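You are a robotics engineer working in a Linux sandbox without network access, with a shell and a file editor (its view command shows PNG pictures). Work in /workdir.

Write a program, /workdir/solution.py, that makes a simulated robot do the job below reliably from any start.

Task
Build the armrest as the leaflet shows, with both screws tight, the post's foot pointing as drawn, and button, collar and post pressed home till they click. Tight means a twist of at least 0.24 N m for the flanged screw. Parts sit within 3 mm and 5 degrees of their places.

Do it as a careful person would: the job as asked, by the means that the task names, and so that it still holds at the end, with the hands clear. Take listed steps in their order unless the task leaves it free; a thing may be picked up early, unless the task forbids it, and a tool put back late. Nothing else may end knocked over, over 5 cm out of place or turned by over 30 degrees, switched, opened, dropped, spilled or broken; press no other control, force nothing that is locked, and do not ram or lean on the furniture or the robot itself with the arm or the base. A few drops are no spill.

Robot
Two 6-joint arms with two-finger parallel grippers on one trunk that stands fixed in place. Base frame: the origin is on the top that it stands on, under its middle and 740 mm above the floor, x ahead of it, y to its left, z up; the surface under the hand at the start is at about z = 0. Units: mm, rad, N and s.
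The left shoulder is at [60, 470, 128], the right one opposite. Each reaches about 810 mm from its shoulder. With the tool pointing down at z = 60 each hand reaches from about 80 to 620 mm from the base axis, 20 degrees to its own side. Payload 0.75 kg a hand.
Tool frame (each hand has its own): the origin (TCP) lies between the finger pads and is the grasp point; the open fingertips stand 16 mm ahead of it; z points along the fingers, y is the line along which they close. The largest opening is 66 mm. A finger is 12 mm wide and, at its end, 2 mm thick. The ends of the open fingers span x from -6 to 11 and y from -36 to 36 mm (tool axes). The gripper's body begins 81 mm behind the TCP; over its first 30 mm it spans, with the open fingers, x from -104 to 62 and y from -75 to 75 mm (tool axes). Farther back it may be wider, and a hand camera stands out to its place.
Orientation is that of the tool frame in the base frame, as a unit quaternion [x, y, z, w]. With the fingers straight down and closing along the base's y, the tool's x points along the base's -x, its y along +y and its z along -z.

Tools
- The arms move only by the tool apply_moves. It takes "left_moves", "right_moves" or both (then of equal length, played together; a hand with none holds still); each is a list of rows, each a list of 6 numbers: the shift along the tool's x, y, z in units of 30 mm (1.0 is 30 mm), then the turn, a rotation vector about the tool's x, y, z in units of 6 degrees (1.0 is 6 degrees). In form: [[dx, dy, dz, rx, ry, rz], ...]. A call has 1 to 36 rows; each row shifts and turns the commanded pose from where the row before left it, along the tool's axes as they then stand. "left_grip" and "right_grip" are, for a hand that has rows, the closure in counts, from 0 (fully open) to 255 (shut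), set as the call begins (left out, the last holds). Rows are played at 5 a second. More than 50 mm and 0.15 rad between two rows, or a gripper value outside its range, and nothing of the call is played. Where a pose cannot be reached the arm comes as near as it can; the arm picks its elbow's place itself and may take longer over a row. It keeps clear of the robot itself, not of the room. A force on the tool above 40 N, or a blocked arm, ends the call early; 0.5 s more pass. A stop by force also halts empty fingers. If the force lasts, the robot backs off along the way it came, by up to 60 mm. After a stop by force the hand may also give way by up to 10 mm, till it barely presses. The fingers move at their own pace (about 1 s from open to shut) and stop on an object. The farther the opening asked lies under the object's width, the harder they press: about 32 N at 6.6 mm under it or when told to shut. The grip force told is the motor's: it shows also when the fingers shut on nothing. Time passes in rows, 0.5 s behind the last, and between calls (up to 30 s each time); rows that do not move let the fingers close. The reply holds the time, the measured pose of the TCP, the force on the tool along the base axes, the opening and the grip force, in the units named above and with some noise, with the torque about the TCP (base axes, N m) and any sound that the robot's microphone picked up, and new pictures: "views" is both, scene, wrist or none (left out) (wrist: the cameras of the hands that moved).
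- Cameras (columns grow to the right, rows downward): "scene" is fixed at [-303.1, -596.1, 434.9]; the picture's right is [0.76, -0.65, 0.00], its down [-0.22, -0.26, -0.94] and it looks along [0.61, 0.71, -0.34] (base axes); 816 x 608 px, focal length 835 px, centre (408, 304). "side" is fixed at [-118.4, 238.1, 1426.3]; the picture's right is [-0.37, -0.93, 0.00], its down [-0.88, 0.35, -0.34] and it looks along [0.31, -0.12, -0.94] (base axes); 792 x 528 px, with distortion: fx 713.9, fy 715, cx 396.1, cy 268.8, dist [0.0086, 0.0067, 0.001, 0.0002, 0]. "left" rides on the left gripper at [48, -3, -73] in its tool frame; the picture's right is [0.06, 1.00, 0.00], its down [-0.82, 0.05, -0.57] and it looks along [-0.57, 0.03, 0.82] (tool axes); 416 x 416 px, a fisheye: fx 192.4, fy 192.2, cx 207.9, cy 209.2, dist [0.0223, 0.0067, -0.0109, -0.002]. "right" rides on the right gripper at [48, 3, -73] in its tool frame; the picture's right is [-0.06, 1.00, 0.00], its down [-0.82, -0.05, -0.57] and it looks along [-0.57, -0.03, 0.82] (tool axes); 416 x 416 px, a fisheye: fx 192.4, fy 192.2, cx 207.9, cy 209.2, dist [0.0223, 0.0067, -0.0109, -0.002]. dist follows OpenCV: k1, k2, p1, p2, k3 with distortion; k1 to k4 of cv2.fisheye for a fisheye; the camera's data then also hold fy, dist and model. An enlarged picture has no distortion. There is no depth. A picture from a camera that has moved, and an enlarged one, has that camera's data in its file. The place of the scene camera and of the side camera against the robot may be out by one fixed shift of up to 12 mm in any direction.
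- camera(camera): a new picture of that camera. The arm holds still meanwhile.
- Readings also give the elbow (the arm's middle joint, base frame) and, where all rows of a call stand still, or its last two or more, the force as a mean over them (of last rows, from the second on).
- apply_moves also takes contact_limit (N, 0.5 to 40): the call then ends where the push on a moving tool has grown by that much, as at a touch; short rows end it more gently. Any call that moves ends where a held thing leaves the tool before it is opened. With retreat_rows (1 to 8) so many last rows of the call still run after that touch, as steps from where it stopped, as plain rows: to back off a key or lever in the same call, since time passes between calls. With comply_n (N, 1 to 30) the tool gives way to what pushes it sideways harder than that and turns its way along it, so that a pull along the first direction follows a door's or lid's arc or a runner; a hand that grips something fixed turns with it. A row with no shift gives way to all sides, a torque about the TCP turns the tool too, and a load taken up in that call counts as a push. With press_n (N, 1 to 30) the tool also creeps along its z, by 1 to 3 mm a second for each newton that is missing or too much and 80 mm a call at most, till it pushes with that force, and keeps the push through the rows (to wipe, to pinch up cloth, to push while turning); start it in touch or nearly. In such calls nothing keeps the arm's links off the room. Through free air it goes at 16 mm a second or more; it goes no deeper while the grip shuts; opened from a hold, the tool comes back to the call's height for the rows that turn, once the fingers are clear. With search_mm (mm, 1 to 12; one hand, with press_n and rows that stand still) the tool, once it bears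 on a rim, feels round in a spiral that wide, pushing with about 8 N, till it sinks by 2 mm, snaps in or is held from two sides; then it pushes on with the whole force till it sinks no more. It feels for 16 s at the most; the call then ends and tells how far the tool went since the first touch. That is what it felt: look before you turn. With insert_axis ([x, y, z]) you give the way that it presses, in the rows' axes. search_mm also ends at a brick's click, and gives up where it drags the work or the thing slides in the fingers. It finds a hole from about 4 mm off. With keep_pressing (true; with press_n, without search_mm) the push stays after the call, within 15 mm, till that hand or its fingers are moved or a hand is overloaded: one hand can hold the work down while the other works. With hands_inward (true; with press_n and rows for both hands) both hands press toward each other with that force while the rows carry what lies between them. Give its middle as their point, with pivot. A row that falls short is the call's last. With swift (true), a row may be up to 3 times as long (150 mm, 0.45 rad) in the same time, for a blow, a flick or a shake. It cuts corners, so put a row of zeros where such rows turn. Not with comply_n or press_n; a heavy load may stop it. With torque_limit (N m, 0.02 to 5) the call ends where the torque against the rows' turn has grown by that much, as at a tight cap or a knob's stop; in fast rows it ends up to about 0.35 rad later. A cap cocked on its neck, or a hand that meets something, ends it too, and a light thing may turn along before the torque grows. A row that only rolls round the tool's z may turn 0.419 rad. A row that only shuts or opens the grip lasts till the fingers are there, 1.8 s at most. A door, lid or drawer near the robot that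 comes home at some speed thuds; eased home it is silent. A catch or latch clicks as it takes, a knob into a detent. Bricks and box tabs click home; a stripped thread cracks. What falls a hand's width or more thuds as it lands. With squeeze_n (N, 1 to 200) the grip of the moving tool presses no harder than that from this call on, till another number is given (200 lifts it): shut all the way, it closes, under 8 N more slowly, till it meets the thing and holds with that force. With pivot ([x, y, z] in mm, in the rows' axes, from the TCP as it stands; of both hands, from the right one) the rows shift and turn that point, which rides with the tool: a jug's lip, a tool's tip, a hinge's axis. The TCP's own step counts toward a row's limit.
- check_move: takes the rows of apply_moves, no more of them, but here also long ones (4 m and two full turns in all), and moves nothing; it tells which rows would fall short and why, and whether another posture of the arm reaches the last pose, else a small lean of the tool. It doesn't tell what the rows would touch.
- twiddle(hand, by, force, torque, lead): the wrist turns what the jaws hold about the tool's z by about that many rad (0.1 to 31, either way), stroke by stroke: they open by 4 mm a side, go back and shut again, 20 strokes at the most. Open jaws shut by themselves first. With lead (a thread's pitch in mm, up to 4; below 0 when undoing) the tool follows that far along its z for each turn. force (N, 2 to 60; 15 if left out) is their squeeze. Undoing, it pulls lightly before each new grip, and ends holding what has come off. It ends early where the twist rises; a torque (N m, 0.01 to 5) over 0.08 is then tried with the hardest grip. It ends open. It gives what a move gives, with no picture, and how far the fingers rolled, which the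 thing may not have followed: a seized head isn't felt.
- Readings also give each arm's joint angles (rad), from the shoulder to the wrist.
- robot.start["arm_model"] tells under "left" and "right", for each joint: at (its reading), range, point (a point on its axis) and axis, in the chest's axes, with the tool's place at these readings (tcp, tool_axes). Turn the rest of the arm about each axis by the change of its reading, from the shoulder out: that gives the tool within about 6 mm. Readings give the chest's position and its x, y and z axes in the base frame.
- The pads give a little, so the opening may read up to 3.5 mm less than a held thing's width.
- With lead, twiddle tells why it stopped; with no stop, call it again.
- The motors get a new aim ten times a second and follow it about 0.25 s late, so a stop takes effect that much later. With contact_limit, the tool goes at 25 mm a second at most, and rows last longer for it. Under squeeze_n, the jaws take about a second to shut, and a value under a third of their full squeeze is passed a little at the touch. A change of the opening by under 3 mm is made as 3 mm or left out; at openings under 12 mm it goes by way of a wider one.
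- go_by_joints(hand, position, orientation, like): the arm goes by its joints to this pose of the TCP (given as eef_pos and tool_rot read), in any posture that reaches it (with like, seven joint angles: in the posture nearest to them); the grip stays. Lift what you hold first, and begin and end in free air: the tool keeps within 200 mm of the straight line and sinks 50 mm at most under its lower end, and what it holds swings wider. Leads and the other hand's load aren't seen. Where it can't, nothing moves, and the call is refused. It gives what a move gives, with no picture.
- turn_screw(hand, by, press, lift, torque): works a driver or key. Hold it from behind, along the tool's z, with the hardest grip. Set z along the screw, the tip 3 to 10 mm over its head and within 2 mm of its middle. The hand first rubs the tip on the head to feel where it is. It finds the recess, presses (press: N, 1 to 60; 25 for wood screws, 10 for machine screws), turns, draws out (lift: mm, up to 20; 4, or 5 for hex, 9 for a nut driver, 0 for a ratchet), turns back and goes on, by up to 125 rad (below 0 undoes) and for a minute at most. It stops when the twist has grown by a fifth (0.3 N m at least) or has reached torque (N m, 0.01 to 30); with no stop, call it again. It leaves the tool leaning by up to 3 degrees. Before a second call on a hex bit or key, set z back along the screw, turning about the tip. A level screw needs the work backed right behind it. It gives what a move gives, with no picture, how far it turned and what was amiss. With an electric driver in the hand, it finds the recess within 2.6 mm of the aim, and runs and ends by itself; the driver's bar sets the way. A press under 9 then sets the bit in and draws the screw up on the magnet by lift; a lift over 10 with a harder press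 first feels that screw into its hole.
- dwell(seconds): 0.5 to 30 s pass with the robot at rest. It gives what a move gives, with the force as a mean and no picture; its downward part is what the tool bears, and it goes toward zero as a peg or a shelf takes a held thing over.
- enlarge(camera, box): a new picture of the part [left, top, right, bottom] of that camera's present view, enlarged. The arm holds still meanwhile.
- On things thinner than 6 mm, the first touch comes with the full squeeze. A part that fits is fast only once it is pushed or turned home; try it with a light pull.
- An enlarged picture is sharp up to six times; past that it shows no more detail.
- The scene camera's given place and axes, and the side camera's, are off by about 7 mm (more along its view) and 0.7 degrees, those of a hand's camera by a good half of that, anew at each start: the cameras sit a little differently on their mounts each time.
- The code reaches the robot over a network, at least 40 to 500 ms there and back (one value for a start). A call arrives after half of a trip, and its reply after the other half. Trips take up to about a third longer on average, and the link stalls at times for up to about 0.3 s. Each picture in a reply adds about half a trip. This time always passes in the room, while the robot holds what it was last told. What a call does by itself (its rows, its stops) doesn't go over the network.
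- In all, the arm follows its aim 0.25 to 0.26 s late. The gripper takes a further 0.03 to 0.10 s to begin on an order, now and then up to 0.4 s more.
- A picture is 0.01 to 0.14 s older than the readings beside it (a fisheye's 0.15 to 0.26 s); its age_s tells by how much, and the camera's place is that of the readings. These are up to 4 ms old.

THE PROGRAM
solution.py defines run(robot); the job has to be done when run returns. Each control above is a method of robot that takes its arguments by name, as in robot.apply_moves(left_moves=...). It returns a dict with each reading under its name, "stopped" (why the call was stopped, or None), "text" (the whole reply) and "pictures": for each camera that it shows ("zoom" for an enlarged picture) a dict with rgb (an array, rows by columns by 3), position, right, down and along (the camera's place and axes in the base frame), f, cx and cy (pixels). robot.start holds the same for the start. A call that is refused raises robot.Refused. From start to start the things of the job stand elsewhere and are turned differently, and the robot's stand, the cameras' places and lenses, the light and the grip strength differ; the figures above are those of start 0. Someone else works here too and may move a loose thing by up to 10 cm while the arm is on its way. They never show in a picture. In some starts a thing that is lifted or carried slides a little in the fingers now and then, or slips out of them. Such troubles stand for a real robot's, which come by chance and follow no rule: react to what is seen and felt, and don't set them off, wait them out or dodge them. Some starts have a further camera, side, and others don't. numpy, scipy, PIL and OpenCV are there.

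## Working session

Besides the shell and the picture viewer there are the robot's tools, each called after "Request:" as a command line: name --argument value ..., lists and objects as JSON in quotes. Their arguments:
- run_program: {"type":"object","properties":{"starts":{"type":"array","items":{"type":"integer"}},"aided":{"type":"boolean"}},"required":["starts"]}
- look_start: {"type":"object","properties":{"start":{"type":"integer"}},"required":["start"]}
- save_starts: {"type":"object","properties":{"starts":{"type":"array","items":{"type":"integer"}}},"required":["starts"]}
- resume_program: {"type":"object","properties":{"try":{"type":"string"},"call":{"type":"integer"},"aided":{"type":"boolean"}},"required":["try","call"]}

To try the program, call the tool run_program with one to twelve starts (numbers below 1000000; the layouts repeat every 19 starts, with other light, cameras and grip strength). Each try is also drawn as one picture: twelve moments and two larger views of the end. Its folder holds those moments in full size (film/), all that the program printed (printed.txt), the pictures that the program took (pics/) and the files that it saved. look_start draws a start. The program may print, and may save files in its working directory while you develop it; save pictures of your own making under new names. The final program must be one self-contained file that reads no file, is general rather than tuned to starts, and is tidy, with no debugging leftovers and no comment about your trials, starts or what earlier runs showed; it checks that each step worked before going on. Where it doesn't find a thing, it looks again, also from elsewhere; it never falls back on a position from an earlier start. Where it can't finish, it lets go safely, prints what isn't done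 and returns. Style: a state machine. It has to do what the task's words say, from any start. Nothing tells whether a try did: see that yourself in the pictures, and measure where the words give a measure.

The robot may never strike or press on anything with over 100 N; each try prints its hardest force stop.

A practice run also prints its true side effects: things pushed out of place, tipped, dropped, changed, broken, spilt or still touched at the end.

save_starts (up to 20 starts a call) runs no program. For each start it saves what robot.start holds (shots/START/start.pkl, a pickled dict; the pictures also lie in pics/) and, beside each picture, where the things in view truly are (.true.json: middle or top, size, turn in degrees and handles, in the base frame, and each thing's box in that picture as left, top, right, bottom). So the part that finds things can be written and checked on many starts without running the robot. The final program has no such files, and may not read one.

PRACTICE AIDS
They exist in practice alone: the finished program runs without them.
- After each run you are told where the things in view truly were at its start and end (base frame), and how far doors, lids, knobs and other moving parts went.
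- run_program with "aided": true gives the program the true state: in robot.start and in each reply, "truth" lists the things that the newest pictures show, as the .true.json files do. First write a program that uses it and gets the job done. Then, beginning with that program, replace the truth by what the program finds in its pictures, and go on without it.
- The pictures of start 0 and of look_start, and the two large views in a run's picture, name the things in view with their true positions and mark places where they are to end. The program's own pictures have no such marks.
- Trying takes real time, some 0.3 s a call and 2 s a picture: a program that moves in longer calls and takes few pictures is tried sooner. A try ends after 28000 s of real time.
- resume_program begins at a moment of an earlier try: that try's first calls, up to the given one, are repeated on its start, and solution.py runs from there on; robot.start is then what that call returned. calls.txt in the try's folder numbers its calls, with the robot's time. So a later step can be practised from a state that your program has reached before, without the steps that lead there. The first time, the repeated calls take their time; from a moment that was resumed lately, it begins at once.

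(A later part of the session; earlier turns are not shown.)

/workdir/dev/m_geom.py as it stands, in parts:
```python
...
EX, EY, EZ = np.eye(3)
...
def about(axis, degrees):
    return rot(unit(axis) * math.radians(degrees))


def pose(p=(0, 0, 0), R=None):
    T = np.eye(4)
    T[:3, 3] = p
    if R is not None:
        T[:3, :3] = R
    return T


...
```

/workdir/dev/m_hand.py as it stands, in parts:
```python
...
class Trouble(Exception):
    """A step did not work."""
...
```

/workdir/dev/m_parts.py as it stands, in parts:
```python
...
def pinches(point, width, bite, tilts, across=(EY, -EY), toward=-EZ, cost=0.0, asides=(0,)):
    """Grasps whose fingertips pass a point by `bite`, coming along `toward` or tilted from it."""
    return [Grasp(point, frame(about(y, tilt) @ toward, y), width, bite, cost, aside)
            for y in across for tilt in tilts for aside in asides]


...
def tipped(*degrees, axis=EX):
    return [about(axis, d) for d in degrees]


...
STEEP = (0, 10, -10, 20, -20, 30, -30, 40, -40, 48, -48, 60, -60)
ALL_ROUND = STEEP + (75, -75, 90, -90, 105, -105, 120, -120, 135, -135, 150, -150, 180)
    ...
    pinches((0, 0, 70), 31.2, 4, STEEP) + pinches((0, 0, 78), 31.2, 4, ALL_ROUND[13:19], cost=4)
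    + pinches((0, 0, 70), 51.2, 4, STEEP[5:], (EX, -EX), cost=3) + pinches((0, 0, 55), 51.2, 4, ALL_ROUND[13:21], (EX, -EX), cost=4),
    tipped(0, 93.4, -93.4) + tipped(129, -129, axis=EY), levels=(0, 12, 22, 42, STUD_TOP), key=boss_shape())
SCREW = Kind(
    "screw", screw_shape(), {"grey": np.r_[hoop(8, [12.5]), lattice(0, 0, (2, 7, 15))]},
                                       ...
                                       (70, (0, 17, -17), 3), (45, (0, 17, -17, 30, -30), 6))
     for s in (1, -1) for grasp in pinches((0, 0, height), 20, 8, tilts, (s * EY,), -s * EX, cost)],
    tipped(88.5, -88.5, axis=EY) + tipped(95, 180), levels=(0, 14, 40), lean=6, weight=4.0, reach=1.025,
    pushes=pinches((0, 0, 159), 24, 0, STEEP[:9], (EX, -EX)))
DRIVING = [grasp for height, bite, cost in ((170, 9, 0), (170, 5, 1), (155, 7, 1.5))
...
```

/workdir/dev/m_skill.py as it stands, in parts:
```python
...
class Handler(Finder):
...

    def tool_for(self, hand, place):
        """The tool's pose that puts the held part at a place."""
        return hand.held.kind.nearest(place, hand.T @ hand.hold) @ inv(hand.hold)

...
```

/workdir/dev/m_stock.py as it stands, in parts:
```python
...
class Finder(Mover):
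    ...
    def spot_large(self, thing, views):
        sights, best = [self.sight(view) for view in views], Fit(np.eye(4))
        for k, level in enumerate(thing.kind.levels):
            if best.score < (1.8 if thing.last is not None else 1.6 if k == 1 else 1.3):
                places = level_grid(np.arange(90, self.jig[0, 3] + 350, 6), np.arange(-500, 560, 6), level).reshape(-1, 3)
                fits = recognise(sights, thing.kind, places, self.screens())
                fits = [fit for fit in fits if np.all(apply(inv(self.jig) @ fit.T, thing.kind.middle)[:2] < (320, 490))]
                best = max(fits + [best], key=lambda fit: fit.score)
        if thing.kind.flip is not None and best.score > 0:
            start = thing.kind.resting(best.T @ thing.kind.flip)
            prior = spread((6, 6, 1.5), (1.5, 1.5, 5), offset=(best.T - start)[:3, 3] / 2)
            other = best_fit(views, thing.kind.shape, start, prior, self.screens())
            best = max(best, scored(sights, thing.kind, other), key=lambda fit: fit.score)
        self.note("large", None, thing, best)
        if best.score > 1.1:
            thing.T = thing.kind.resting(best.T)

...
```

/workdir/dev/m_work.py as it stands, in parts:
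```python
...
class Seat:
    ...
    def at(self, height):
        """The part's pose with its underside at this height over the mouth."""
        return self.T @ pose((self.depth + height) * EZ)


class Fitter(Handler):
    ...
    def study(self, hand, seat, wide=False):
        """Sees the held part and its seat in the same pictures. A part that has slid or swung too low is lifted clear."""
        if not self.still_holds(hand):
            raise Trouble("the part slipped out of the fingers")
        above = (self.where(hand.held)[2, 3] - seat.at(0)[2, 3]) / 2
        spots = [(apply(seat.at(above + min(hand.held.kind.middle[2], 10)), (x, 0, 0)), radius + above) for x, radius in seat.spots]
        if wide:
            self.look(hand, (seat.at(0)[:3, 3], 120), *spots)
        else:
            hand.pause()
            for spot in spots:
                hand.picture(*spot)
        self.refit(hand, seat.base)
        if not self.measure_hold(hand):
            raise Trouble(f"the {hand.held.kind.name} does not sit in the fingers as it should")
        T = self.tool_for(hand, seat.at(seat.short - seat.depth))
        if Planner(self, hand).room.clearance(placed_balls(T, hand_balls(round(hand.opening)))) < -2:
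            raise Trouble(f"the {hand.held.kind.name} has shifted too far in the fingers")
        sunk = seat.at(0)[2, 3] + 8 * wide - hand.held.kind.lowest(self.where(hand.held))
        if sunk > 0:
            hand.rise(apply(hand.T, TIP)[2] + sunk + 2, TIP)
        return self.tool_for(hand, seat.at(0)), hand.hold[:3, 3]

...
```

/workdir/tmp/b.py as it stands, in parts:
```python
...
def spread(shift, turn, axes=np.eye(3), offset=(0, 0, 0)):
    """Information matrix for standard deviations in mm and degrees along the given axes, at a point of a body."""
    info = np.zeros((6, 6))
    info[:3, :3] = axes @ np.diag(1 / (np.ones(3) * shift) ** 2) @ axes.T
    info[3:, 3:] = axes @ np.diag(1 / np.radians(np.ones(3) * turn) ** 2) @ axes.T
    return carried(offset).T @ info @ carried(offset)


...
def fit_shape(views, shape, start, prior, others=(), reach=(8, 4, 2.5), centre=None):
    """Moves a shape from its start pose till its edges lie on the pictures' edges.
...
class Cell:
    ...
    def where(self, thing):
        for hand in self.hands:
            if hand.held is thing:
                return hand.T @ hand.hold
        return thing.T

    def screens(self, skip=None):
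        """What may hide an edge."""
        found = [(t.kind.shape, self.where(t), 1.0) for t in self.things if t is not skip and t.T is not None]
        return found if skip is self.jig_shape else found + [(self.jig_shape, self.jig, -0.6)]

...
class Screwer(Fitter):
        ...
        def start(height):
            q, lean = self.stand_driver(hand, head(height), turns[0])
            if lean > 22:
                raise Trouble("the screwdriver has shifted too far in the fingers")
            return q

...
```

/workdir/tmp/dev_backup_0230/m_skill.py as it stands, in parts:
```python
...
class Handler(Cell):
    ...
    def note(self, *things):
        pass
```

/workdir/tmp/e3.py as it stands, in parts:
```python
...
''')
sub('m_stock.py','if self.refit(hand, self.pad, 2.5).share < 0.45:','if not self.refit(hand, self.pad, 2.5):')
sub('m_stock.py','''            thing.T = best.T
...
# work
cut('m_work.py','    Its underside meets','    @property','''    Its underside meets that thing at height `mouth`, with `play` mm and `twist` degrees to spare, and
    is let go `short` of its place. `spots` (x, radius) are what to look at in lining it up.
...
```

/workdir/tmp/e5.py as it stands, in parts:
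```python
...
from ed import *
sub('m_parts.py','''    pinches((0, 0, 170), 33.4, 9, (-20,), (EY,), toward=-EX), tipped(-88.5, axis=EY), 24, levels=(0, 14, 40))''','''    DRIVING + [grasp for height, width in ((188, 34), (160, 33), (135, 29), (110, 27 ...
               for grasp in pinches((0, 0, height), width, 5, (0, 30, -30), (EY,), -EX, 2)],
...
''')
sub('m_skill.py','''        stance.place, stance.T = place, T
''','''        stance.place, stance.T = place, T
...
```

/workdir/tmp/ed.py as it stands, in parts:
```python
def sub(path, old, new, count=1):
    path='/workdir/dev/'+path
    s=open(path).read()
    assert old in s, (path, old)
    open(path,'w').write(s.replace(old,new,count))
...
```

```bash
cd /workdir && cat > tmp/e1.py <<'E'
from ed import *
sub('m_parts.py','''    tipped(88.5, -88.5, axis=EY) + tipped(95, 180), levels=(0, 14, 40), lean=6, weight=4.0, reach=1.025,
    pushes=pinches((0, 0, 159), 24, 0, STEEP[:9], (EX, -EX)))''','''    tipped(88.5, -88.5, axis=EY) + tipped(91, 180), levels=(0, 14, 40), lean=6, weight=4.0, reach=1.025,
    pushes=pinches((0, 0, 159), 24, 0, STEEP[:9], (EX, -EX)), flip=pose(R=about(EZ, 180)))''')
sub('m_skill.py','''    def tool_for(self, hand, place):''','''    def held_reversed(self, hand):
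        """Whether the wide picture shows the held part turned by its flip; if so, its hold is put right."""
        kind, place = hand.held.kind, self.where(hand.held)
        if kind.flip is None:
            return False
        right, wrong = (fit_shape(hand.views[:1], kind.shape, T, spread(1.5, 1), self.screens(hand.held), (6, 4, 2.5))
                        for T in (place, place @ kind.flip))
        self.note("way round", hand, right.share, right.count, wrong.share, wrong.count)
        if wrong.share < right.share + 0.15 or wrong.count < right.count:
            return False
        hand.hold = hand.hold @ kind.flip
        return True

    def tool_for(self, hand, place):''')
sub('m_work.py','''        T = self.tool_for(hand, seat.at(seat.short - seat.depth))
        if Planner''','''        if wide and self.held_reversed(hand):
            raise Trouble(f"the {hand.held.kind.name} is the wrong way round in the fingers")
        T = self.tool_for(hand, seat.at(seat.short - seat.depth))
        if Planner''')
sub('m_stock.py','''offset=(best.T - start)[:3, 3] / 2)''','''offset=start[:3, :3] @ thing.kind.middle)''')
E
cd tmp && python e1.py; cat t112.py; cat t113.py; cat ../dev/m_plan.py
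```

```text
"""Monte Carlo: a dropped large part; can it be brought to its seat?"""
import sys; sys.path.insert(0,'/workdir/dev')
from t50 import *
rng=np.random.default_rng(int(sys.argv[1])); t0=time.time(); tally=collections.Counter(); name=sys.argv[3]; rests=[int(x) for x in sys.argv[4:]]
while time.time()-t0<float(sys.argv[2]):
    n=int(rng.integers(19)); c=fake_job(n)
    if c.missing(): continue
    c.__class__=Plan; th=getattr(c,name); parts=list(c.seats)
    for p in parts[:parts.index(th)]: p.T=c.seats[p].T; p.fixed=True
    src=th.middle*(1,1,0); r=rests[rng.integers(len(rests))]
    for _ in range(50):
        u=rng.uniform(0,1); spot=src+(c.jig[:3,3]-src)*u+rng.normal(0,55,3)*(1,1,0)
        th.T=pose(spot,about(EZ,rng.uniform(0,360)))@th.kind.rests[r]
        if Planner(c,c.hands[0],th).room.clearance(th.balls())>0.5: break
    else: continue
    c.line=f'{n} r{r} {fmt(spot[:2].round())} top {heading(th.T[:3,2]):.0f}'; c.mount(th)
    ok='NONE' not in c.line; tally[r,ok]+=1
    if not ok or '[' in c.line.split('top')[1].split(' pos:')[-1].split(' sle:')[-1]: print(c.line[:200],flush=True)
print(sorted(tally.items()))
import sys; sys.path.insert(0,'/workdir/dev'); sys.path.insert(0,'/workdir/tmp')
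from t96 import *
import glob
def last(run,kind,n=None):
    ck=max(int(f.split('_')[-1][:-4]) for f in glob.glob(f'/workdir/runs/{run}/ck_*.pkl'))
    c=load(run,ck); c.note=lambda *a:None; return c
if __name__=='__main__':
  for run,name,mid,R in (('059_start6','sleeve',(492,181,19),about(EZ,177)@about(EX,93.4)),('059_start6','sleeve',(492,181,19),about(EZ,-3)@about(EX,-93.4)),('059_start13','post',(530.2,155,47.5),about(EZ,-17)@about(EX,89)),('059_start13','post',(530.2,155,47.5),about(EZ,163)@about(EX,89))):
    c=last(run,name); s=getattr(c,name); s.T=pose(vec(*mid)-R@s.kind.middle,R)
    print(run,'jig',fmt(c.jig[:3,3]),'top',fmt(s.T[:3,2]),'origin',fmt(s.T[:3,3]),'leaflet',fmt(c.leaflet.T[:3,3]))
    for h in c.hands:
        for g in s.kind.grasps:
            w=why(c,h,s,g,s.T)
            if w and 'None' not in w: print(' ',h.side,g.point[2],g.width,round(angle(g.tool[:3,2],-EZ)),w[:110])
from m_hand import *
from m_parts import *


# ---------------------------------------------------------------------------
# Planning: clearance, routes, and stances for taking and leaving parts
# ---------------------------------------------------------------------------
class Room:
    """The solids that one arm has to keep clear of."""

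    def __init__(self, placed, balls=()):
        solids = []
        for shape, T in placed:
            solids += [(apply(T, middle), T[:3, :3], half, False) for middle, half in shape.boxes]
            solids += [(apply(T, (x, y, (z0 + z1) / 2)), T[:3, :3], vec(r, r, (z1 - z0) / 2), True) for x, y, r, z0, z1 in shape.drums]
        solids += [(ball[:3], np.eye(3), np.full(3, ball[3]), True) for ball in balls]
        self.middles, self.axes, self.halves, self.drums = (np.array(column) for column in zip(*solids))

    def distances(self, points, chosen):
        local = np.abs((points[None] - self.middles[chosen, None]) @ self.axes[chosen])
        drums = self.drums[chosen]
        local[drums, :, 0] = np.hypot(local[drums, :, 0], local[drums, :, 1])
        local[drums, :, 1] = 0
        out = local - self.halves[chosen, None]
        return np.linalg.norm(np.maximum(out, 0), axis=2) + np.minimum(out.max(2), 0)

    def clearance(self, balls, far=60.0):
        """The least distance of any of the balls from any solid, up to `far`."""
        middle = balls[:, :3].mean(0)
        extent = (np.linalg.norm(balls[:, :3] - middle, axis=1) + balls[:, 3]).max()
        near = np.flatnonzero(self.distances(middle[None], slice(None))[:, 0] < extent + far)
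        return min(far, (self.distances(balls[:, :3], near) - balls[:, 3]).min()) if len(near) else far


def placed_balls(T, balls):
    return np.c_[apply(T, balls[:, :3]), balls[:, 3]]


def arm_balls(hand, q):
    """Balls along the upper arm and the forearm."""
    q = q + hand.calibration.bend(q)
    elbow, wrist = hand.chain.links(q)[:2]
    shoulder = hand.chain.shoulder
    corner = shoulder + 300 * (rot_z(q[0]) @ rot_y(q[1]))[:, 2]
    centres = np.r_[np.linspace(shoulder, corner, 6), np.linspace(elbow, wrist, 7)]
    return np.c_[centres + hand.calibration.x[9:12], (28, 28, 28, 35, 45, 56, 55, 40, 28, 28, 28, 28, 28)]


def limb_balls(hand):
    """Balls round an arm and its gripper as they stand now."""
    return np.r_[arm_balls(hand, hand.q), placed_balls(hand.T, hand_balls(66)[-21:])] + (0, 0, 0, 15)


class Stance:
    """One hand at one grasp of a part in one place: joints there, backed off, and lifted."""
    BACK = 42.0

    def __init__(self, hand, grasp, place, joints, opening, berth, cost):
        self.hand, self.grasp, self.place, self.opening, self.berth, self.cost = hand, grasp, place, opening, berth, cost
        self.q, self.backed, self.lifted = joints
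        self.T = place @ grasp.tool


class Planner:
    POSTURE = vec(0, 0.3, 1.3, 0, 1.5, 0)

    def __init__(self, cell, hand, thing=None):
        """Plans for this hand, with the thing it is about to move left out of the room."""
        self.cell, self.hand, self.thing = cell, hand, thing
        self.daring = thing.daring if thing else 0
        placed = [(t.kind.shape, t.T) for t in cell.things if t.T is not None and t is not thing and t is not hand.held]
        self.solids = placed + [(cell.jig_shape, cell.jig), (cell.wall_shape, cell.jig)]
        self.room = Room(self.solids)

    def joints(self, T, near=None):
        """Joint angles for a pose in the usual posture, well off the arm's limits."""
        hand = self.hand
        reach = T[:3, 3] - hand.chain.hand * T[:3, 2] - hand.chain.shoulder
        if np.linalg.norm(reach) > 640 or math.hypot(*reach[:2]) < 120 or math.hypot(*(T[:3, 3] - hand.chain.shoulder)[:2]) < 170:
            return None
        q = hand.joints_for(T, self.POSTURE if near is None else near, 0.12)
        if q is None or q[4] < 0.3 or abs(q[3]) > 2.3 or self.stretch(q) > 599 + 1.5 * self.daring:
            return None
        return q

    def stretch(self, q):
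        return np.linalg.norm(self.hand.chain.links(q + self.hand.calibration.bend(q))[1] - self.hand.chain.shoulder)

    def stance(self, grasp, place, lift=30.0, plays=(7, 5, 3.5)):
        """The stance for this grasp and place if the hand has room for it, else None."""
        T = place @ grasp.tool
        if T[2, 2] > (0.1 if T[2, 3] > 50 else -0.5) or abs(T[2, 1]) > 0.52:
            return None
        joints = []
        for goal in (T, T @ pose(-Stance.BACK * EZ), shifted(T, lift * EZ)):
            joints.append(self.joints(goal, joints[0] if joints else None))
            if joints[-1] is None or np.abs(joints[-1] - joints[0]).max() > 1.0:
                return None
        kind = self.thing.kind
        spare = kind.reach - max(self.hand.burden(q, kind, inv(grasp.tool)) for q in joints[::2])
        if spare < -0.04 * self.daring or self.room.clearance(arm_balls(self.hand, joints[0])) < 5:
            return None
        plays, room = (2.0,) if grasp.ledge else plays, 0
        for play, berth in [(play, 7) for play in plays] + [(plays[-1], 3.5)]:
            if berth < 7 and room < -3.5:
                break
            opening = min(Hand.OPEN, round(grasp.width + 2 * play))
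            low, room = self.elbow_room(T, opening, place, berth)
            if min(low, room) > -0.8 * self.daring:
                stretch = max(self.stretch(q) for q in joints)
                cost = (grasp.least_cost(place) + (max(0, stretch - 560) / 25) ** 2 + 6 * max(0, 1 - spare / 0.08)
                        + (plays[0] - play) / 2 + 1.5 * max(0, 1 - room / 8) + 2 * max(0, 1.5 - low) + 4 * (7 - berth)
                        + max(0, abs(joints[0][5]) - 2.2) + 2 * max(0, 0.7 - joints[0][4]) + self.hand.mishaps[grasp])
                return Stance(self.hand, grasp, place, joints, opening, berth, cost)
        return None

    def elbow_room(self, T, opening, place, berth):
        """What the gripper has to spare on its way into a grasp: over the bench, and from the things round about.

        Its body keeps a `berth` from them, its fingers less."""
        balls = hand_balls(opening)
        low = (apply(T, balls[:, :3])[:, 2] - balls[:, 3] - np.interp(balls[:, 2], (-80, -20, 16), (12, 4, 0))).min()
        if low < -2:
            return low, -math.inf
        margins = np.interp(balls[:, 2], (-80, -20, 16), (berth, 3, 1))
        balls = np.c_[balls[:, :3], balls[:, 3] + margins]
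        swept = np.vstack([placed_balls(T @ pose(-back * EZ), balls) for back in (0, 12, 28)])
        room = self.room.clearance(swept, 10)
        return low, room if room < -2 or Room([(self.thing.kind.shape, place)]).clearance(swept, 10) > 0 else -2

    def cheapest(self, offers, places, **options):
        """The best stance at any of the places, or None. `offers` tells what each grasp costs elsewhere."""
        pairs = [(extra + grasp.least_cost(place), grasp, place) for grasp, extra in offers.items() for place in places]
        best = None
        for least, grasp, place in sorted(pairs, key=lambda pair: pair[0]):
            if best and least > best.cost - 0.05:
                break
            stance = self.stance(grasp, place, **options)
            if stance:
                stance.cost += offers[grasp]
                best = stance if not best or stance.cost < best.cost else best
        return best

    def stances(self, places, **options):
        """The cheapest stance for each grasp that has one."""
        found = {grasp: self.cheapest({grasp: 0}, places, **options) for grasp in self.thing.kind.grasps}
        return {grasp: stance for grasp, stance in found.items() if stance}

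    def vantage(self, point, far, turn, slant=14):
        """Joint angles from which the camera sees a point `slant` off the tool's axis, the hand turned by about `turn`."""
        hand = self.hand
        outward = about(EZ, heading(point - hand.chain.shoulder))
        options = itertools.product((0, 15, 30, 45, -15), (0, 30, -30, 70, -70))
        for lean, swing in sorted(options, key=lambda option: math.hypot(2 * option[0], option[1])):
            R = outward @ about(EY, -lean) @ about(EZ, turn + swing) @ DOWN
            T = pose(point - R @ (hand.mount[:3, 3] + far * about(EY, -slant) @ EZ), R)
            q = self.joints(T)
            if q is not None and self.margin(q, hand.balls(Hand.OPEN), self.room) > 18:
                return q
        return None

    # -- routes ------------------------------------------------------------
    def margin(self, q, balls, room):
        """Clearance of the hand, its load and the arm; the bench counts half."""
        moved = placed_balls(self.hand.calibration.forward(q), balls)
        return min(room.clearance(moved, 35), room.clearance(arm_balls(self.hand, q), 35) + 10, (moved[:, 2] - moved[:, 3]).min() / 2)

    def raised(self, q, height):
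        """The same pose higher up, drawn in toward the shoulder where the reach asks for it."""
        T = self.hand.calibration.forward(q)
        inward = unit((self.hand.chain.shoulder - T[:3, 3]) * (1, 1, 0))
        for pull in (0, 0.25, 0.5, 0.8):
            found = self.joints(shifted(T, height * (EZ + pull * inward)), q)
            if found is not None and np.abs(found - q).max() < 1.2:
                return found
        return None

    def hoist(self):
        """Joint angles that lift a load too heavy for the shoulder: the elbow raises it, then the wrist draws it in."""
        hand, path = self.hand, [self.hand.q]
        bent, (_, shoulder, elbow, _, wrist, _) = hand.q + hand.calibration.bend(hand.q), np.eye(6)
        for turn in np.linspace(0, min(0.32, bent[2] - hand.chain.crank - 0.15), 6)[1:]:
            rise = hand.chain.links(bent - turn * elbow)[1] - hand.chain.links(bent)[1]
            q = hand.joints_for(shifted(hand.T, rise), path[-1])
            if q is not None:
                path.append(q + (hand.q - q) * shoulder)
        while hand.burden(path[-1]) > Hand.LIFTS - 0.03 and path[-1][4] < 2:
            path.append(path[-1] + 0.08 * wrist)
        return path

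    def route(self, goal, opening):
        """Joint angles along a roomy way to the goal, or None."""
        hand, start = self.hand, self.hand.q
        balls = hand.balls(opening)
        room = Room(self.solids, limb_balls(self.cell.other(hand)))
        least = min(8, self.margin(start, balls, room) - 1.5, self.margin(goal, balls, room) - 1.5)
        legs = {}

        def leg(a, b):
            key = a.tobytes() + b.tobytes()
            if key not in legs:
                length = max(apart(hand.chain.forward(a), hand.chain.forward(b))[0], 200 * np.abs(b - a).max())
                path = np.linspace(a, b, int(length / 14) + 2)[1:]
                cost = length
                for q in path:
                    margin = self.margin(q, balls, room)
                    cost += length / len(path) * 12 * max(0, 1 - margin / 32) ** 2 if margin > least else math.inf
                    if cost == math.inf:
                        break
                legs[key] = (cost, list(path))
            return legs[key]

        def ends(q):
            return [[]] + [[up] for up in (self.raised(q, height) for height in (45, 100, 170)) if up is not None]

        firsts, lasts, best = ends(start), ends(goal), (math.inf, None)
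        detours = [[]] + [[self.POSTURE * (0, 1, 1, 1, 1, 0) + (start + goal) / 2 * (1, 0, 0, 0, 0, 1) - (0, back, 0, 0, -back, 0)]
                          for back in (0.1, 0.35, 0.6)]
        for detour in detours:
            for first in firsts:
                for last in lasts:
                    points = [start] + first + detour + last + [goal]
                    cost, path = 25.0 * len(points), []
                        if cost < best[0]:
                            cost, path = cost + leg(a, b)[0], path + leg(a, b)[1]
                    best = min(best, (cost, path), key=lambda option: option[0])
            if best[1] is not None:
                break
        return best[1]
```

```bash
cd /workdir && cat > tmp/e1.py <<'E'
from ed import *
sub('m_parts.py','tipped(91, 180)','tipped(89, 180)')
sub('m_parts.py','''-s * EX, cost)],
    tipped(88.5''','''-s * EX, cost)]
    + [grasp for height in (105, 85) for grasp in pinches((0, 0, height), 40, 6, (30, -30, 48, -48), (EX, -EX), -EY, 8)],
    tipped(88.5''')
sub('m_parts.py','''ALL_ROUND[13:21], (EX, -EX), cost=4),
''','''ALL_ROUND[13:21], (EX, -EX), cost=4)
    + pinches((0, 0, 85), 51.2, -6, ALL_ROUND[11:19], (EX, -EX), cost=7),
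''')
E
cd tmp && python e1.py; nproc; (python t112.py 1 50 post 2 > o1.txt 2>&1 &  python t112.py 2 50 sleeve 1 2 > o2.txt 2>&1 & python t113.py > o3.txt 2>&1; wait); tail -12 o1.txt; tail -8 o2.txt; cat o3.txt | cut -c1-160 | head -70
```

```text
2
8 r2 [249.0 -158.0] top -7 <pos r31/60 z105 to [140.0 -210.0] tilt 180> <pos r73/19 z95 to [170.0 -150.0] tilt 88> pos:l27/62(21,w80)[9s]
9 r2 [502.0 -179.0] top 101 <pos r49/42 z85 to [485.0 -360.0] tilt 180> <pos r60/32 z45 to [170.0 -120.0] tilt 88> pos:l16/73(16,w77)[24s]
16 r2 [482.0 12.0] top -102 <pos l31/60 z105 to [455.0 405.0] tilt 180> <pos l60/32 z45 to [455.0 405.0] tilt 88> pos:l16/73(13,w67)[18s]
[((2, True), 3)]
[((1, True), 50), ((2, True), 41)]
059_start6 jig [390.5 -23.8 -0.0] top [0.05 1.00 -0.06] origin [489.4 131.2 22.0] leaflet [579.4 17.1 0.0]
  left 70.0 51.2 40 lean 53 load 0.694 arm 60 stretch 463 [[-11.7, -inf], [-11.7, -inf], [-11.7, -inf]]
  left 70.0 51.2 48 lean 45 load 0.694 arm 60 stretch 469 [[11.2, -2.3], [11.2, -2.4], [11.2, -2.5]]
  left 70.0 51.2 60 lean 33 load 0.699 arm 60 stretch 481 [[11.7, -2.4], [11.7, -2.5], [11.7, -2.6]]
  left 70.0 51.2 40 lean 53 load 0.695 arm 60 stretch 465 [[5.8, -2.2], [5.8, -2.3], [5.8, -2.4]]
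  left 70.0 51.2 48 lean 45 load 0.695 arm 60 stretch 471 [[11.4, -2.4], [11.4, -2.5], [11.4, -2.6]]
  left 70.0 51.2 60 lean 33 load 0.701 arm 60 stretch 483 [[11.7, -2.4], [11.7, -2.6], [11.7, -2.6]]
  left 55.0 51.2 75 lean 18 load 0.722 arm 60 stretch 505 [[13.3, -8.0], [13.3, -8.1], [13.3, -8.2]]
  left 55.0 51.2 90 lean 3 load 0.747 arm 60 stretch 532 [[14.3, -7.9], [14.3, -7.9], [14.3, -7.9]]
  left 55.0 51.2 105 lean 12 load 0.778 arm 60 stretch 563 [[13.7, -8.7], [13.7, -8.7], [13.7, -8.7]]
  left 55.0 51.2 120 lean 27 load 0.812 arm 60 stretch 594 [[12.9, -9.6], [12.9, -9.6], [12.9, -8.8]]
  left 55.0 51.2 75 lean 18 load 0.726 arm 60 stretch 509 [[13.3, -8.1], [13.3, -8.2], [13.3, -8.3]]
  left 55.0 51.2 90 lean 3 load 0.752 arm 60 stretch 535 [[14.3, -7.9], [14.3, -7.9], [14.3, -7.9]]
  left 55.0 51.2 105 lean 12 load 0.784 arm 60 stretch 566 [[13.7, -8.8], [13.7, -8.8], [13.7, -8.8]]
  left 55.0 51.2 120 lean 27 load 0.818 arm 60 stretch 597 [[12.8, -9.6], [12.8, -9.6], [12.8, -8.8]]
  left 85.0 51.2 60 lean 33 load 0.687 arm 60 stretch 478 [[19.1, 10.0], [19.1, 10.0], [19.1, 10.0]]
  left 85.0 51.2 75 lean 18 load 0.701 arm 60 stretch 497 [[21.0, 10.0], [21.0, 10.0], [21.0, 10.0]]
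  left 85.0 51.2 90 lean 3 load 0.724 arm 60 stretch 522 [[22.5, 10.0], [22.5, 10.0], [22.5, 10.0]]
  left 85.0 51.2 105 lean 12 load 0.755 arm 60 stretch 550 [[21.8, 10.0], [21.8, 10.0], [21.8, 10.0]]
  left 85.0 51.2 60 lean 33 load 0.690 arm 60 stretch 480 [[19.2, 10.0], [19.2, 10.0], [19.2, 10.0]]
  left 85.0 51.2 75 lean 18 load 0.705 arm 60 stretch 499 [[21.0, 10.0], [21.0, 10.0], [21.0, 10.0]]
  left 85.0 51.2 90 lean 3 load 0.729 arm 60 stretch 525 [[22.5, 10.0], [22.5, 10.0], [22.5, 10.0]]
  left 85.0 51.2 105 lean 12 load 0.760 arm 60 stretch 554 [[21.7, 10.0], [21.7, 10.0], [21.7, 10.0]]
059_start6 jig [390.5 -23.8 -0.0] top [0.05 1.00 -0.06] origin [489.4 131.2 22.0] leaflet [579.4 17.1 0.0]
  left 70.0 51.2 40 lean 53 load 0.695 arm 60 stretch 465 [[5.8, -2.2], [5.8, -2.3], [5.8, -2.4]]
  left 70.0 51.2 48 lean 45 load 0.695 arm 60 stretch 471 [[11.4, -2.4], [11.4, -2.5], [11.4, -2.6]]
  left 70.0 51.2 60 lean 33 load 0.701 arm 60 stretch 483 [[11.7, -2.4], [11.7, -2.6], [11.7, -2.6]]
  left 70.0 51.2 40 lean 53 load 0.694 arm 60 stretch 463 [[-11.7, -inf], [-11.7, -inf], [-11.7, -inf]]
  left 70.0 51.2 48 lean 45 load 0.694 arm 60 stretch 469 [[11.2, -2.3], [11.2, -2.4], [11.2, -2.5]]
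  left 70.0 51.2 60 lean 33 load 0.699 arm 60 stretch 481 [[11.7, -2.4], [11.7, -2.5], [11.7, -2.6]]
  left 55.0 51.2 75 lean 18 load 0.726 arm 60 stretch 509 [[13.3, -8.1], [13.3, -8.2], [13.3, -8.3]]
  left 55.0 51.2 90 lean 3 load 0.752 arm 60 stretch 535 [[14.3, -7.9], [14.3, -7.9], [14.3, -7.9]]
  left 55.0 51.2 105 lean 12 load 0.784 arm 60 stretch 566 [[13.7, -8.8], [13.7, -8.8], [13.7, -8.8]]
  left 55.0 51.2 120 lean 27 load 0.818 arm 60 stretch 597 [[12.8, -9.6], [12.8, -9.6], [12.8, -8.8]]
  left 55.0 51.2 75 lean 18 load 0.722 arm 60 stretch 505 [[13.3, -8.0], [13.3, -8.1], [13.3, -8.2]]
  left 55.0 51.2 90 lean 3 load 0.747 arm 60 stretch 532 [[14.3, -7.9], [14.3, -7.9], [14.3, -7.9]]
  left 55.0 51.2 105 lean 12 load 0.778 arm 60 stretch 563 [[13.7, -8.7], [13.7, -8.7], [13.7, -8.7]]
  left 55.0 51.2 120 lean 27 load 0.812 arm 60 stretch 594 [[12.9, -9.6], [12.9, -9.6], [12.9, -8.8]]
  left 85.0 51.2 60 lean 33 load 0.690 arm 60 stretch 480 [[19.2, 10.0], [19.2, 10.0], [19.2, 10.0]]
  left 85.0 51.2 75 lean 18 load 0.705 arm 60 stretch 499 [[21.0, 10.0], [21.0, 10.0], [21.0, 10.0]]
  left 85.0 51.2 90 lean 3 load 0.729 arm 60 stretch 525 [[22.5, 10.0], [22.5, 10.0], [22.5, 10.0]]
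  left 85.0 51.2 105 lean 12 load 0.760 arm 60 stretch 554 [[21.7, 10.0], [21.7, 10.0], [21.7, 10.0]]
  left 85.0 51.2 60 lean 33 load 0.687 arm 60 stretch 478 [[19.1, 10.0], [19.1, 10.0], [19.1, 10.0]]
  left 85.0 51.2 75 lean 18 load 0.701 arm 60 stretch 497 [[21.0, 10.0], [21.0, 10.0], [21.0, 10.0]]
  left 85.0 51.2 90 lean 3 load 0.724 arm 60 stretch 522 [[22.5, 10.0], [22.5, 10.0], [22.5, 10.0]]
  left 85.0 51.2 105 lean 12 load 0.755 arm 60 stretch 550 [[21.8, 10.0], [21.8, 10.0], [21.8, 10.0]]
059_start13 jig [395.0 -6.9 -0.0] top [-0.29 -0.96 0.02] origin [553.0 229.4 9.6] leaflet [583.7 33.9 0.4]
  left 105.0 40 120 lean 31 load 1.020 arm 60 stretch 562 [[3.7, 2.8], [3.7, 2.8], [3.7, 2.8]]
  left 105.0 40 138 lean 49 load 1.013 arm 56 stretch 550 [[3.7, -14.6], [3.7, -14.6], [3.7, -14.6]]
  left 105.0 40 120 lean 31 load 1.019 arm 60 stretch 561 [[3.7, -0.5], [3.7, -0.5], [3.7, -0.5]]
  left 105.0 40 138 lean 49 load 1.014 arm 54 stretch 550 [[-6.7, -inf], [-6.7, -inf], [-6.7, -inf]]
  left 85.0 40 120 lean 31 load 1.013 arm 60 stretch 559 [[3.4, -2.0], [3.4, -2.0], [3.4, -2.0]]
  left 85.0 40 138 lean 49 load 1.009 arm 60 stretch 549 [[3.4, -20.5], [3.4, -20.5], [3.4, -20.5]]
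  left 85.0 40 120 lean 31 load 1.013 arm 60 stretch 559 [[3.3, -5.6], [3.3, -5.6], [3.3, -5.6]]
  left 85.0 40 138 lean 49 load 1.009 arm 60 stretch 549 [[-7.1, -inf], [-7.1, -inf], [-7.1, -inf]]
059_start13 jig [395.0 -6.9 -0.0] top [0.29 0.96 0.02] origin [507.4 80.6 9.6] leaflet [583.7 33.9 0.4]
  left 105.0 40 60 lean 29 load 1.006 arm 60 stretch 557 [[3.7, -11.0], [3.7, -11.0], [3.7, -11.0]]
  left 105.0 40 120 joints 0 ([-0.73, 1.19, 0.36, 0.51, 1.81, -1.92], 604)
  left 105.0 40 42 lean 47 load 1.004 arm 60 stretch 551 [[-1.1, -19.1], [-1.1, -19.1], [-1.1, -19.1]]
  left 105.0 40 120 joints 0 ([-0.73, 1.22, 0.31, 0.51, 1.82, 1.22], 605)
  left 105.0 40 60 lean 29 load 1.005 arm 60 stretch 556 [[3.8, -9.1], [3.8, -9.1], [3.8, -9.1]]
  left 105.0 40 42 lean 47 load 1.003 arm 60 stretch 550 [[3.7, -17.9], [3.7, -17.9], [3.7, -17.9]]
  left 85.0 40 60 lean 29 load 1.010 arm 60 stretch 558 [[3.4, -5.9], [3.4, -5.9], [3.4, -5.9]]
  left 85.0 40 42 lean 47 load 1.007 arm 60 stretch 550 [[-1.4, -22.8], [-1.4, -22.8], [-1.4, -22.8]]
  left 85.0 40 60 lean 29 load 1.010 arm 60 stretch 558 [[3.4, -3.3], [3.4, -3.3], [3.4, -3.3]]
  left 85.0 40 42 lean 47 load 1.006 arm 60 stretch 549 [[3.3, -19.7], [3.3, -19.7], [3.3, -19.7]]
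```

```bash
cd /workdir && grep -v "jig\|checkpoint" runs/059_start11/log.txt | cut -c1-190 | tail -70 | head -60; ls runs/059_start11 | head -20; ls runs/059_start11/film
```

```text
194 302s leave l 20.00 2.13 56
195 304s DROP l plate 3 29 [389.6 192.2 85.2]
197 TROUBLE PLATE m_hand.Stopped: test drop ['step', 'do_plate', 'mount', 'set_in', 'travel', 'drive']
206 314s refit r pad sh 0.87 n 99 sc 0.00 moved [-0.00 -0.13 0.01 0.01 -0.00 -0.00] p [399.9 -13.9 44.0] tilt 0 ERR [0.0 -0.4 13.0] yaw -90 tilt 0 z 12.0 #34
233 347s large  plate sh 0.96 n 1492 sc 1.83 moved  p [389.8 191.6 23.3] tilt 1 ERR [0.05 0.08 -0.74] yaw 0 tilt 0 z 22.0 #35
233 347s large  post sh 0.94 n 1465 sc 1.69 moved  p [544.5 -399.3 21.1] tilt 88 ERR [1.46 -0.96 -0.89] yaw 112 tilt 88 z -4.0 #36
237 358s examine l [275.8 112.2 10.0] 4.00 scr2:0.98 scr1:0.64 ERR [-3.0 -3.7 -0.2] yaw -114 tilt 0 z 0.0 #37
241 363s examine l [275.8 112.2 10.0] 4.00 scr0:1.72 scr2:1.07 spr0:1.05 scr2:0.79 ERR [0.37 -0.10 -1.25] yaw -114 tilt 0 z 0.0 #38
246 371s examine r [380.0 -186.2 10.0] 4 but0:1.99 but1:1.62 but2:1.20 ERR [-0.08 0.37 -0.31] yaw 74 tilt 0 z 0.0 #39
246 371s pick l plate 48 20.00 4.10 62
251 379s inspect l plate sh 0.97 n 605 sc 1.87 moved [-0.00 -0.09 -0.23 0.10 0.02 -0.03] p [389.8 191.5 23.8] tilt 0 ERR [0.04 -0.01 -0.23] yaw 0 tilt 0 z 22.0 #40
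253 383s at grasp l [-0.24 -0.30 -0.17] [2.3 -0.7 2.0]
255 386s closed l 47.20 33.00 48
  [256 apply_moves] stopped in row 6 (left hand): the held thing left the tool; the commanded pose is now the measured one None
256 TROUBLE PLATE m_hand.Stopped: the left hand was stopped: stopped in row 6 (left hand): the held thing left the tool; the commanded pose is now the measured one ['step', 'do_plate', 'moun
267 398s refit r pad sh 0.89 n 103 sc 0.00 moved [0.05 0.04 0.01 0.00 -0.01 -0.01] p [399.9 -13.8 44.0] tilt 0 ERR [0.1 -0.4 13.0] yaw -90 tilt 0 z 12.0 #41
276 409s large  plate sh 1.00 n 833 sc 1.80 moved  p [391.0 190.6 23.2] tilt 0 ERR [0.20 0.09 -0.80] yaw 0 tilt 0 z 22.0 #42
276 409s pick l plate 48 10.00 4.26 62
280 415s inspect l plate sh 0.97 n 601 sc 1.85 moved [0.48 0.22 0.17 0.05 0.13 -0.04] p [391.4 190.9 24.2] tilt 0 ERR [0.67 0.31 0.17] yaw 0 tilt 0 z 22.0 #43
282 418s at grasp l [0.73 -0.11 0.20] [2.6 -1.8 2.6]
284 421s closed l 47.20 32.40 48
285 422s leave l 9.99 2.73 56
291 427s refit l pad sh 0.00 n 0 sc 0.00 moved [0.00 0.00 0.00 0.00 0.00 0.00] p [399.9 -13.8 44.0] tilt 0 ERR [0.1 -0.4 13.0] yaw -90 tilt 0 z 12.0 #44
291 427s hold l plate sh 0.98 n 304 sc 0.00 moved [0.02 -0.15 0.05 0.08 -0.33 0.08] p [400.5 -15.1 77.7] tilt 0 ERR [-0.36 0.32 -0.30] yaw 90 tilt 0 z 75.0 #45
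296 432s refit l pad sh 0.82 n 75 sc 0.00 moved [-0.02 0.32 0.11 0.01 -0.00 0.04] p [399.9 -13.5 44.1] tilt 0 ERR [0.1 -0.1 13.1] yaw -90 tilt 0 z 12.0 #46
296 432s hold l plate sh 0.99 n 308 sc 0.00 moved [-0.02 0.06 0.08 -0.04 -0.04 -0.04] p [399.7 -15.6 55.9] tilt 1 ERR [-0.11 -0.11 -0.10] yaw 89 tilt 1 z 52.0 #47
298 434s lowered l 6.03 [-2.0 4.4 7.6] [-0.62 1.44 -0.97]
298 434s felt l 0.57 [-2.0 4.4 7.6]
303 436s refit l pad sh 0.91 n 53 sc 0.00 moved [-0.19 0.45 -0.01 0.00 -0.00 -0.03] p [399.7 -13.1 44.1] tilt 0 ERR [-0.1 0.4 13.1] yaw -90 tilt 0 z 12.0 #48
303 436s hold l plate sh 0.98 n 306 sc 0.00 moved [-0.02 0.12 -0.56 0.10 0.05 0.01] p [399.1 -12.0 57.2] tilt 0 ERR [0.25 0.40 0.21] yaw 90 tilt 0 z 55.0 #49
313 446s lowered l 5.46 [-0.1 2.1 10.4] [0.19 -0.96 -1.53]
314 448s rubbed l -0.89 [2.5 -1.9 4.8] [0.8 -1.8 -7.9]
319 453s confirm l plate sh 1.00 n 520 sc 0.00 moved [0.55 -1.71 -0.00 0.17 -0.01 -0.07] p [400.3 -14.8 40.1] tilt 0 ERR [0.43 -0.32 0.11] yaw 90 tilt 0 z 38.0 #50
319 453s refit l plate sh 1.00 n 520 sc 0.00 moved [0.55 -1.54 0.01 0.02 -0.00 -0.07] p [400.3 -14.6 40.1] tilt 0 ERR [0.43 -0.15 0.13] yaw 90 tilt 0 z 38.0 #51
319 453s state  SLEEVE
326 462s refit r pad sh 0.88 n 101 sc 0.00 moved [0.37 -1.40 0.01 0.01 -0.00 -0.06] p [400.1 -14.5 44.1] tilt 0 ERR [0.2 -0.0 13.1] yaw -90 tilt 0 z 12.0 #52
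326 462s pick l sleeve 31.20 20.00 2.65 45
331 472s inspect l sleeve sh 0.93 n 1073 sc 1.79 moved [-1.21 -0.78 0.42 -0.16 0.14 0.76] p [465.0 350.8 50.4] tilt 0 ERR [-0.74 0.24 0.42] yaw -53 tilt 0 z 0.0 #53
332 472s key l 0.55 9.09
333 472s key l 0.08 -30.56
335 476s at grasp l [0.66 -0.76 0.86] [1.1 -0.1 2.5]
337 478s closed l 30.70 33.10 31.20
338 480s leave l 19.97 1.34 39
339 484s DROP l sleeve 29 31 [417.3 13.4 126.2]
341 TROUBLE SLEEVE m_hand.Stopped: test drop ['step', 'do_sleeve', 'do_sleeve', 'mount', 'set_in', 'travel', 'drive']
350 496s refit r pad sh 0.15 n 22 sc 0.00 moved [-0.29 -0.28 -0.00 0.00 -0.00 0.05] p [399.8 -14.7 44.1] tilt 0 ERR [-0.0 -0.3 13.1] yaw -90 tilt 0 z 12.0 #54
356 500s refit r pad sh 0.18 n 21 sc 0.00 moved [-0.41 0.20 0.00 0.00 -0.00 0.07] p [399.7 -14.3 44.1] tilt 0 ERR [-0.2 0.2 13.1] yaw -90 tilt 0 z 12.0 #55
363 504s confirm r sleeve sh 0.54 n 972 sc 0.00 moved [-4.6 -2.2 6.2 -0.6 -0.9 0.1] p [395.5 -16.6 98.3] tilt 1 ERR [-32.3 -24.2 3.3] yaw -95 tilt 22 z 38.0 #56
363 504s askew r sleeve sh 0.52 n 959 sc 0.00 moved [-3.8 -2.1 6.4 -0.7 0.3 0.2] p [396.3 -16.6 98.5] tilt 1 ERR [-31.5 -24.2 3.5] yaw -95 tilt 22 z 38.0 #57
363 504s pick r sleeve 31.20 19.49 1.57 45
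367 509s inspect r sleeve sh 0.49 n 637 sc 0.88 moved [6.6 1.1 -0.0 1.1 5.9 0.1] p [402.2 -15.5 98.3] tilt 5 ERR [-25.7 -23.1 3.3] yaw -95 tilt 22 z 38.0 #58
368 509s key r 0.09 -34.80
369 509s key r 0.00 -0.00
369 509s pick l sleeve 31.20 29.84 1.49 45
374 518s inspect l sleeve sh 0.45 n 572 sc 0.45 moved [6.6 -0.3 -2.9 -2.8 -5.0 -4.7] p [408.7 -15.9 95.4] tilt 2 ERR [-19.1 -23.4 0.4] yaw -95 tilt 21 z 38.0 #59
383 530s large  sleeve sh 0.44 n 416 sc 1.16 moved  p [433.5 10.9 65.3] tilt 129 ERR [5.6 2.4 -29.7] yaw -95 tilt 21 z 38.0 #60
383 TROUBLE SLEEVE m_hand.Trouble: no hand can take the sleeve as it lies ['step', 'do_sleeve', 'do_sleeve', 'mount', 'set_in', 'fetch', 'rearrange']
391 548s refit r pad sh 0.14 n 19 sc 0.00 moved [-0.69 -0.04 -0.00 0.00 -0.00 0.11] p [399.4 -14.5 44.1] tilt 0 ERR [-0.4 -0.0 13.1] yaw -90 tilt 0 z 12.0 #61
397 551s refit r pad sh 0.20 n 28 sc 0.00 moved [-0.18 -0.04 0.00 0.00 -0.00 0.03] p [399.9 -14.5 44.1] tilt 0 ERR [0.1 -0.1 13.1] yaw -90 tilt 0 z 12.0 #62
404 555s confirm r sleeve sh 0.36 n 536 sc 0.00 moved [-0.8 -0.4 -2.7 -2.5 -2.5 1.1] p [399.3 -14.9 89.5] tilt 4 ERR [-28.6 -23.4 -5.5] yaw -95 tilt 21 z 38.0 #63
calls.txt
ck_161.pkl
ck_178.pkl
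ck_319.pkl
film
film.png
fits.pkl
log.txt
n005_examine.jpg
n006_examine.jpg
n007_examine.jpg
n008_examine.jpg
n009_examine.jpg
n010_examine.jpg
n011_examine.jpg
n012_examine.jpg
n013_examine.jpg
n014_examine.jpg
n015_examine.jpg
n016_examine.jpg
00_0s.png
01_27s.png
02_67s.png
03_101s.png
04_128s.png
05_167s.png
06_202s.png
07_256s.png
08_332s.png
09_418s.png
10_518s.png
11_620s.png
```

View /workdir/runs/059_start11/n058_inspect.jpg

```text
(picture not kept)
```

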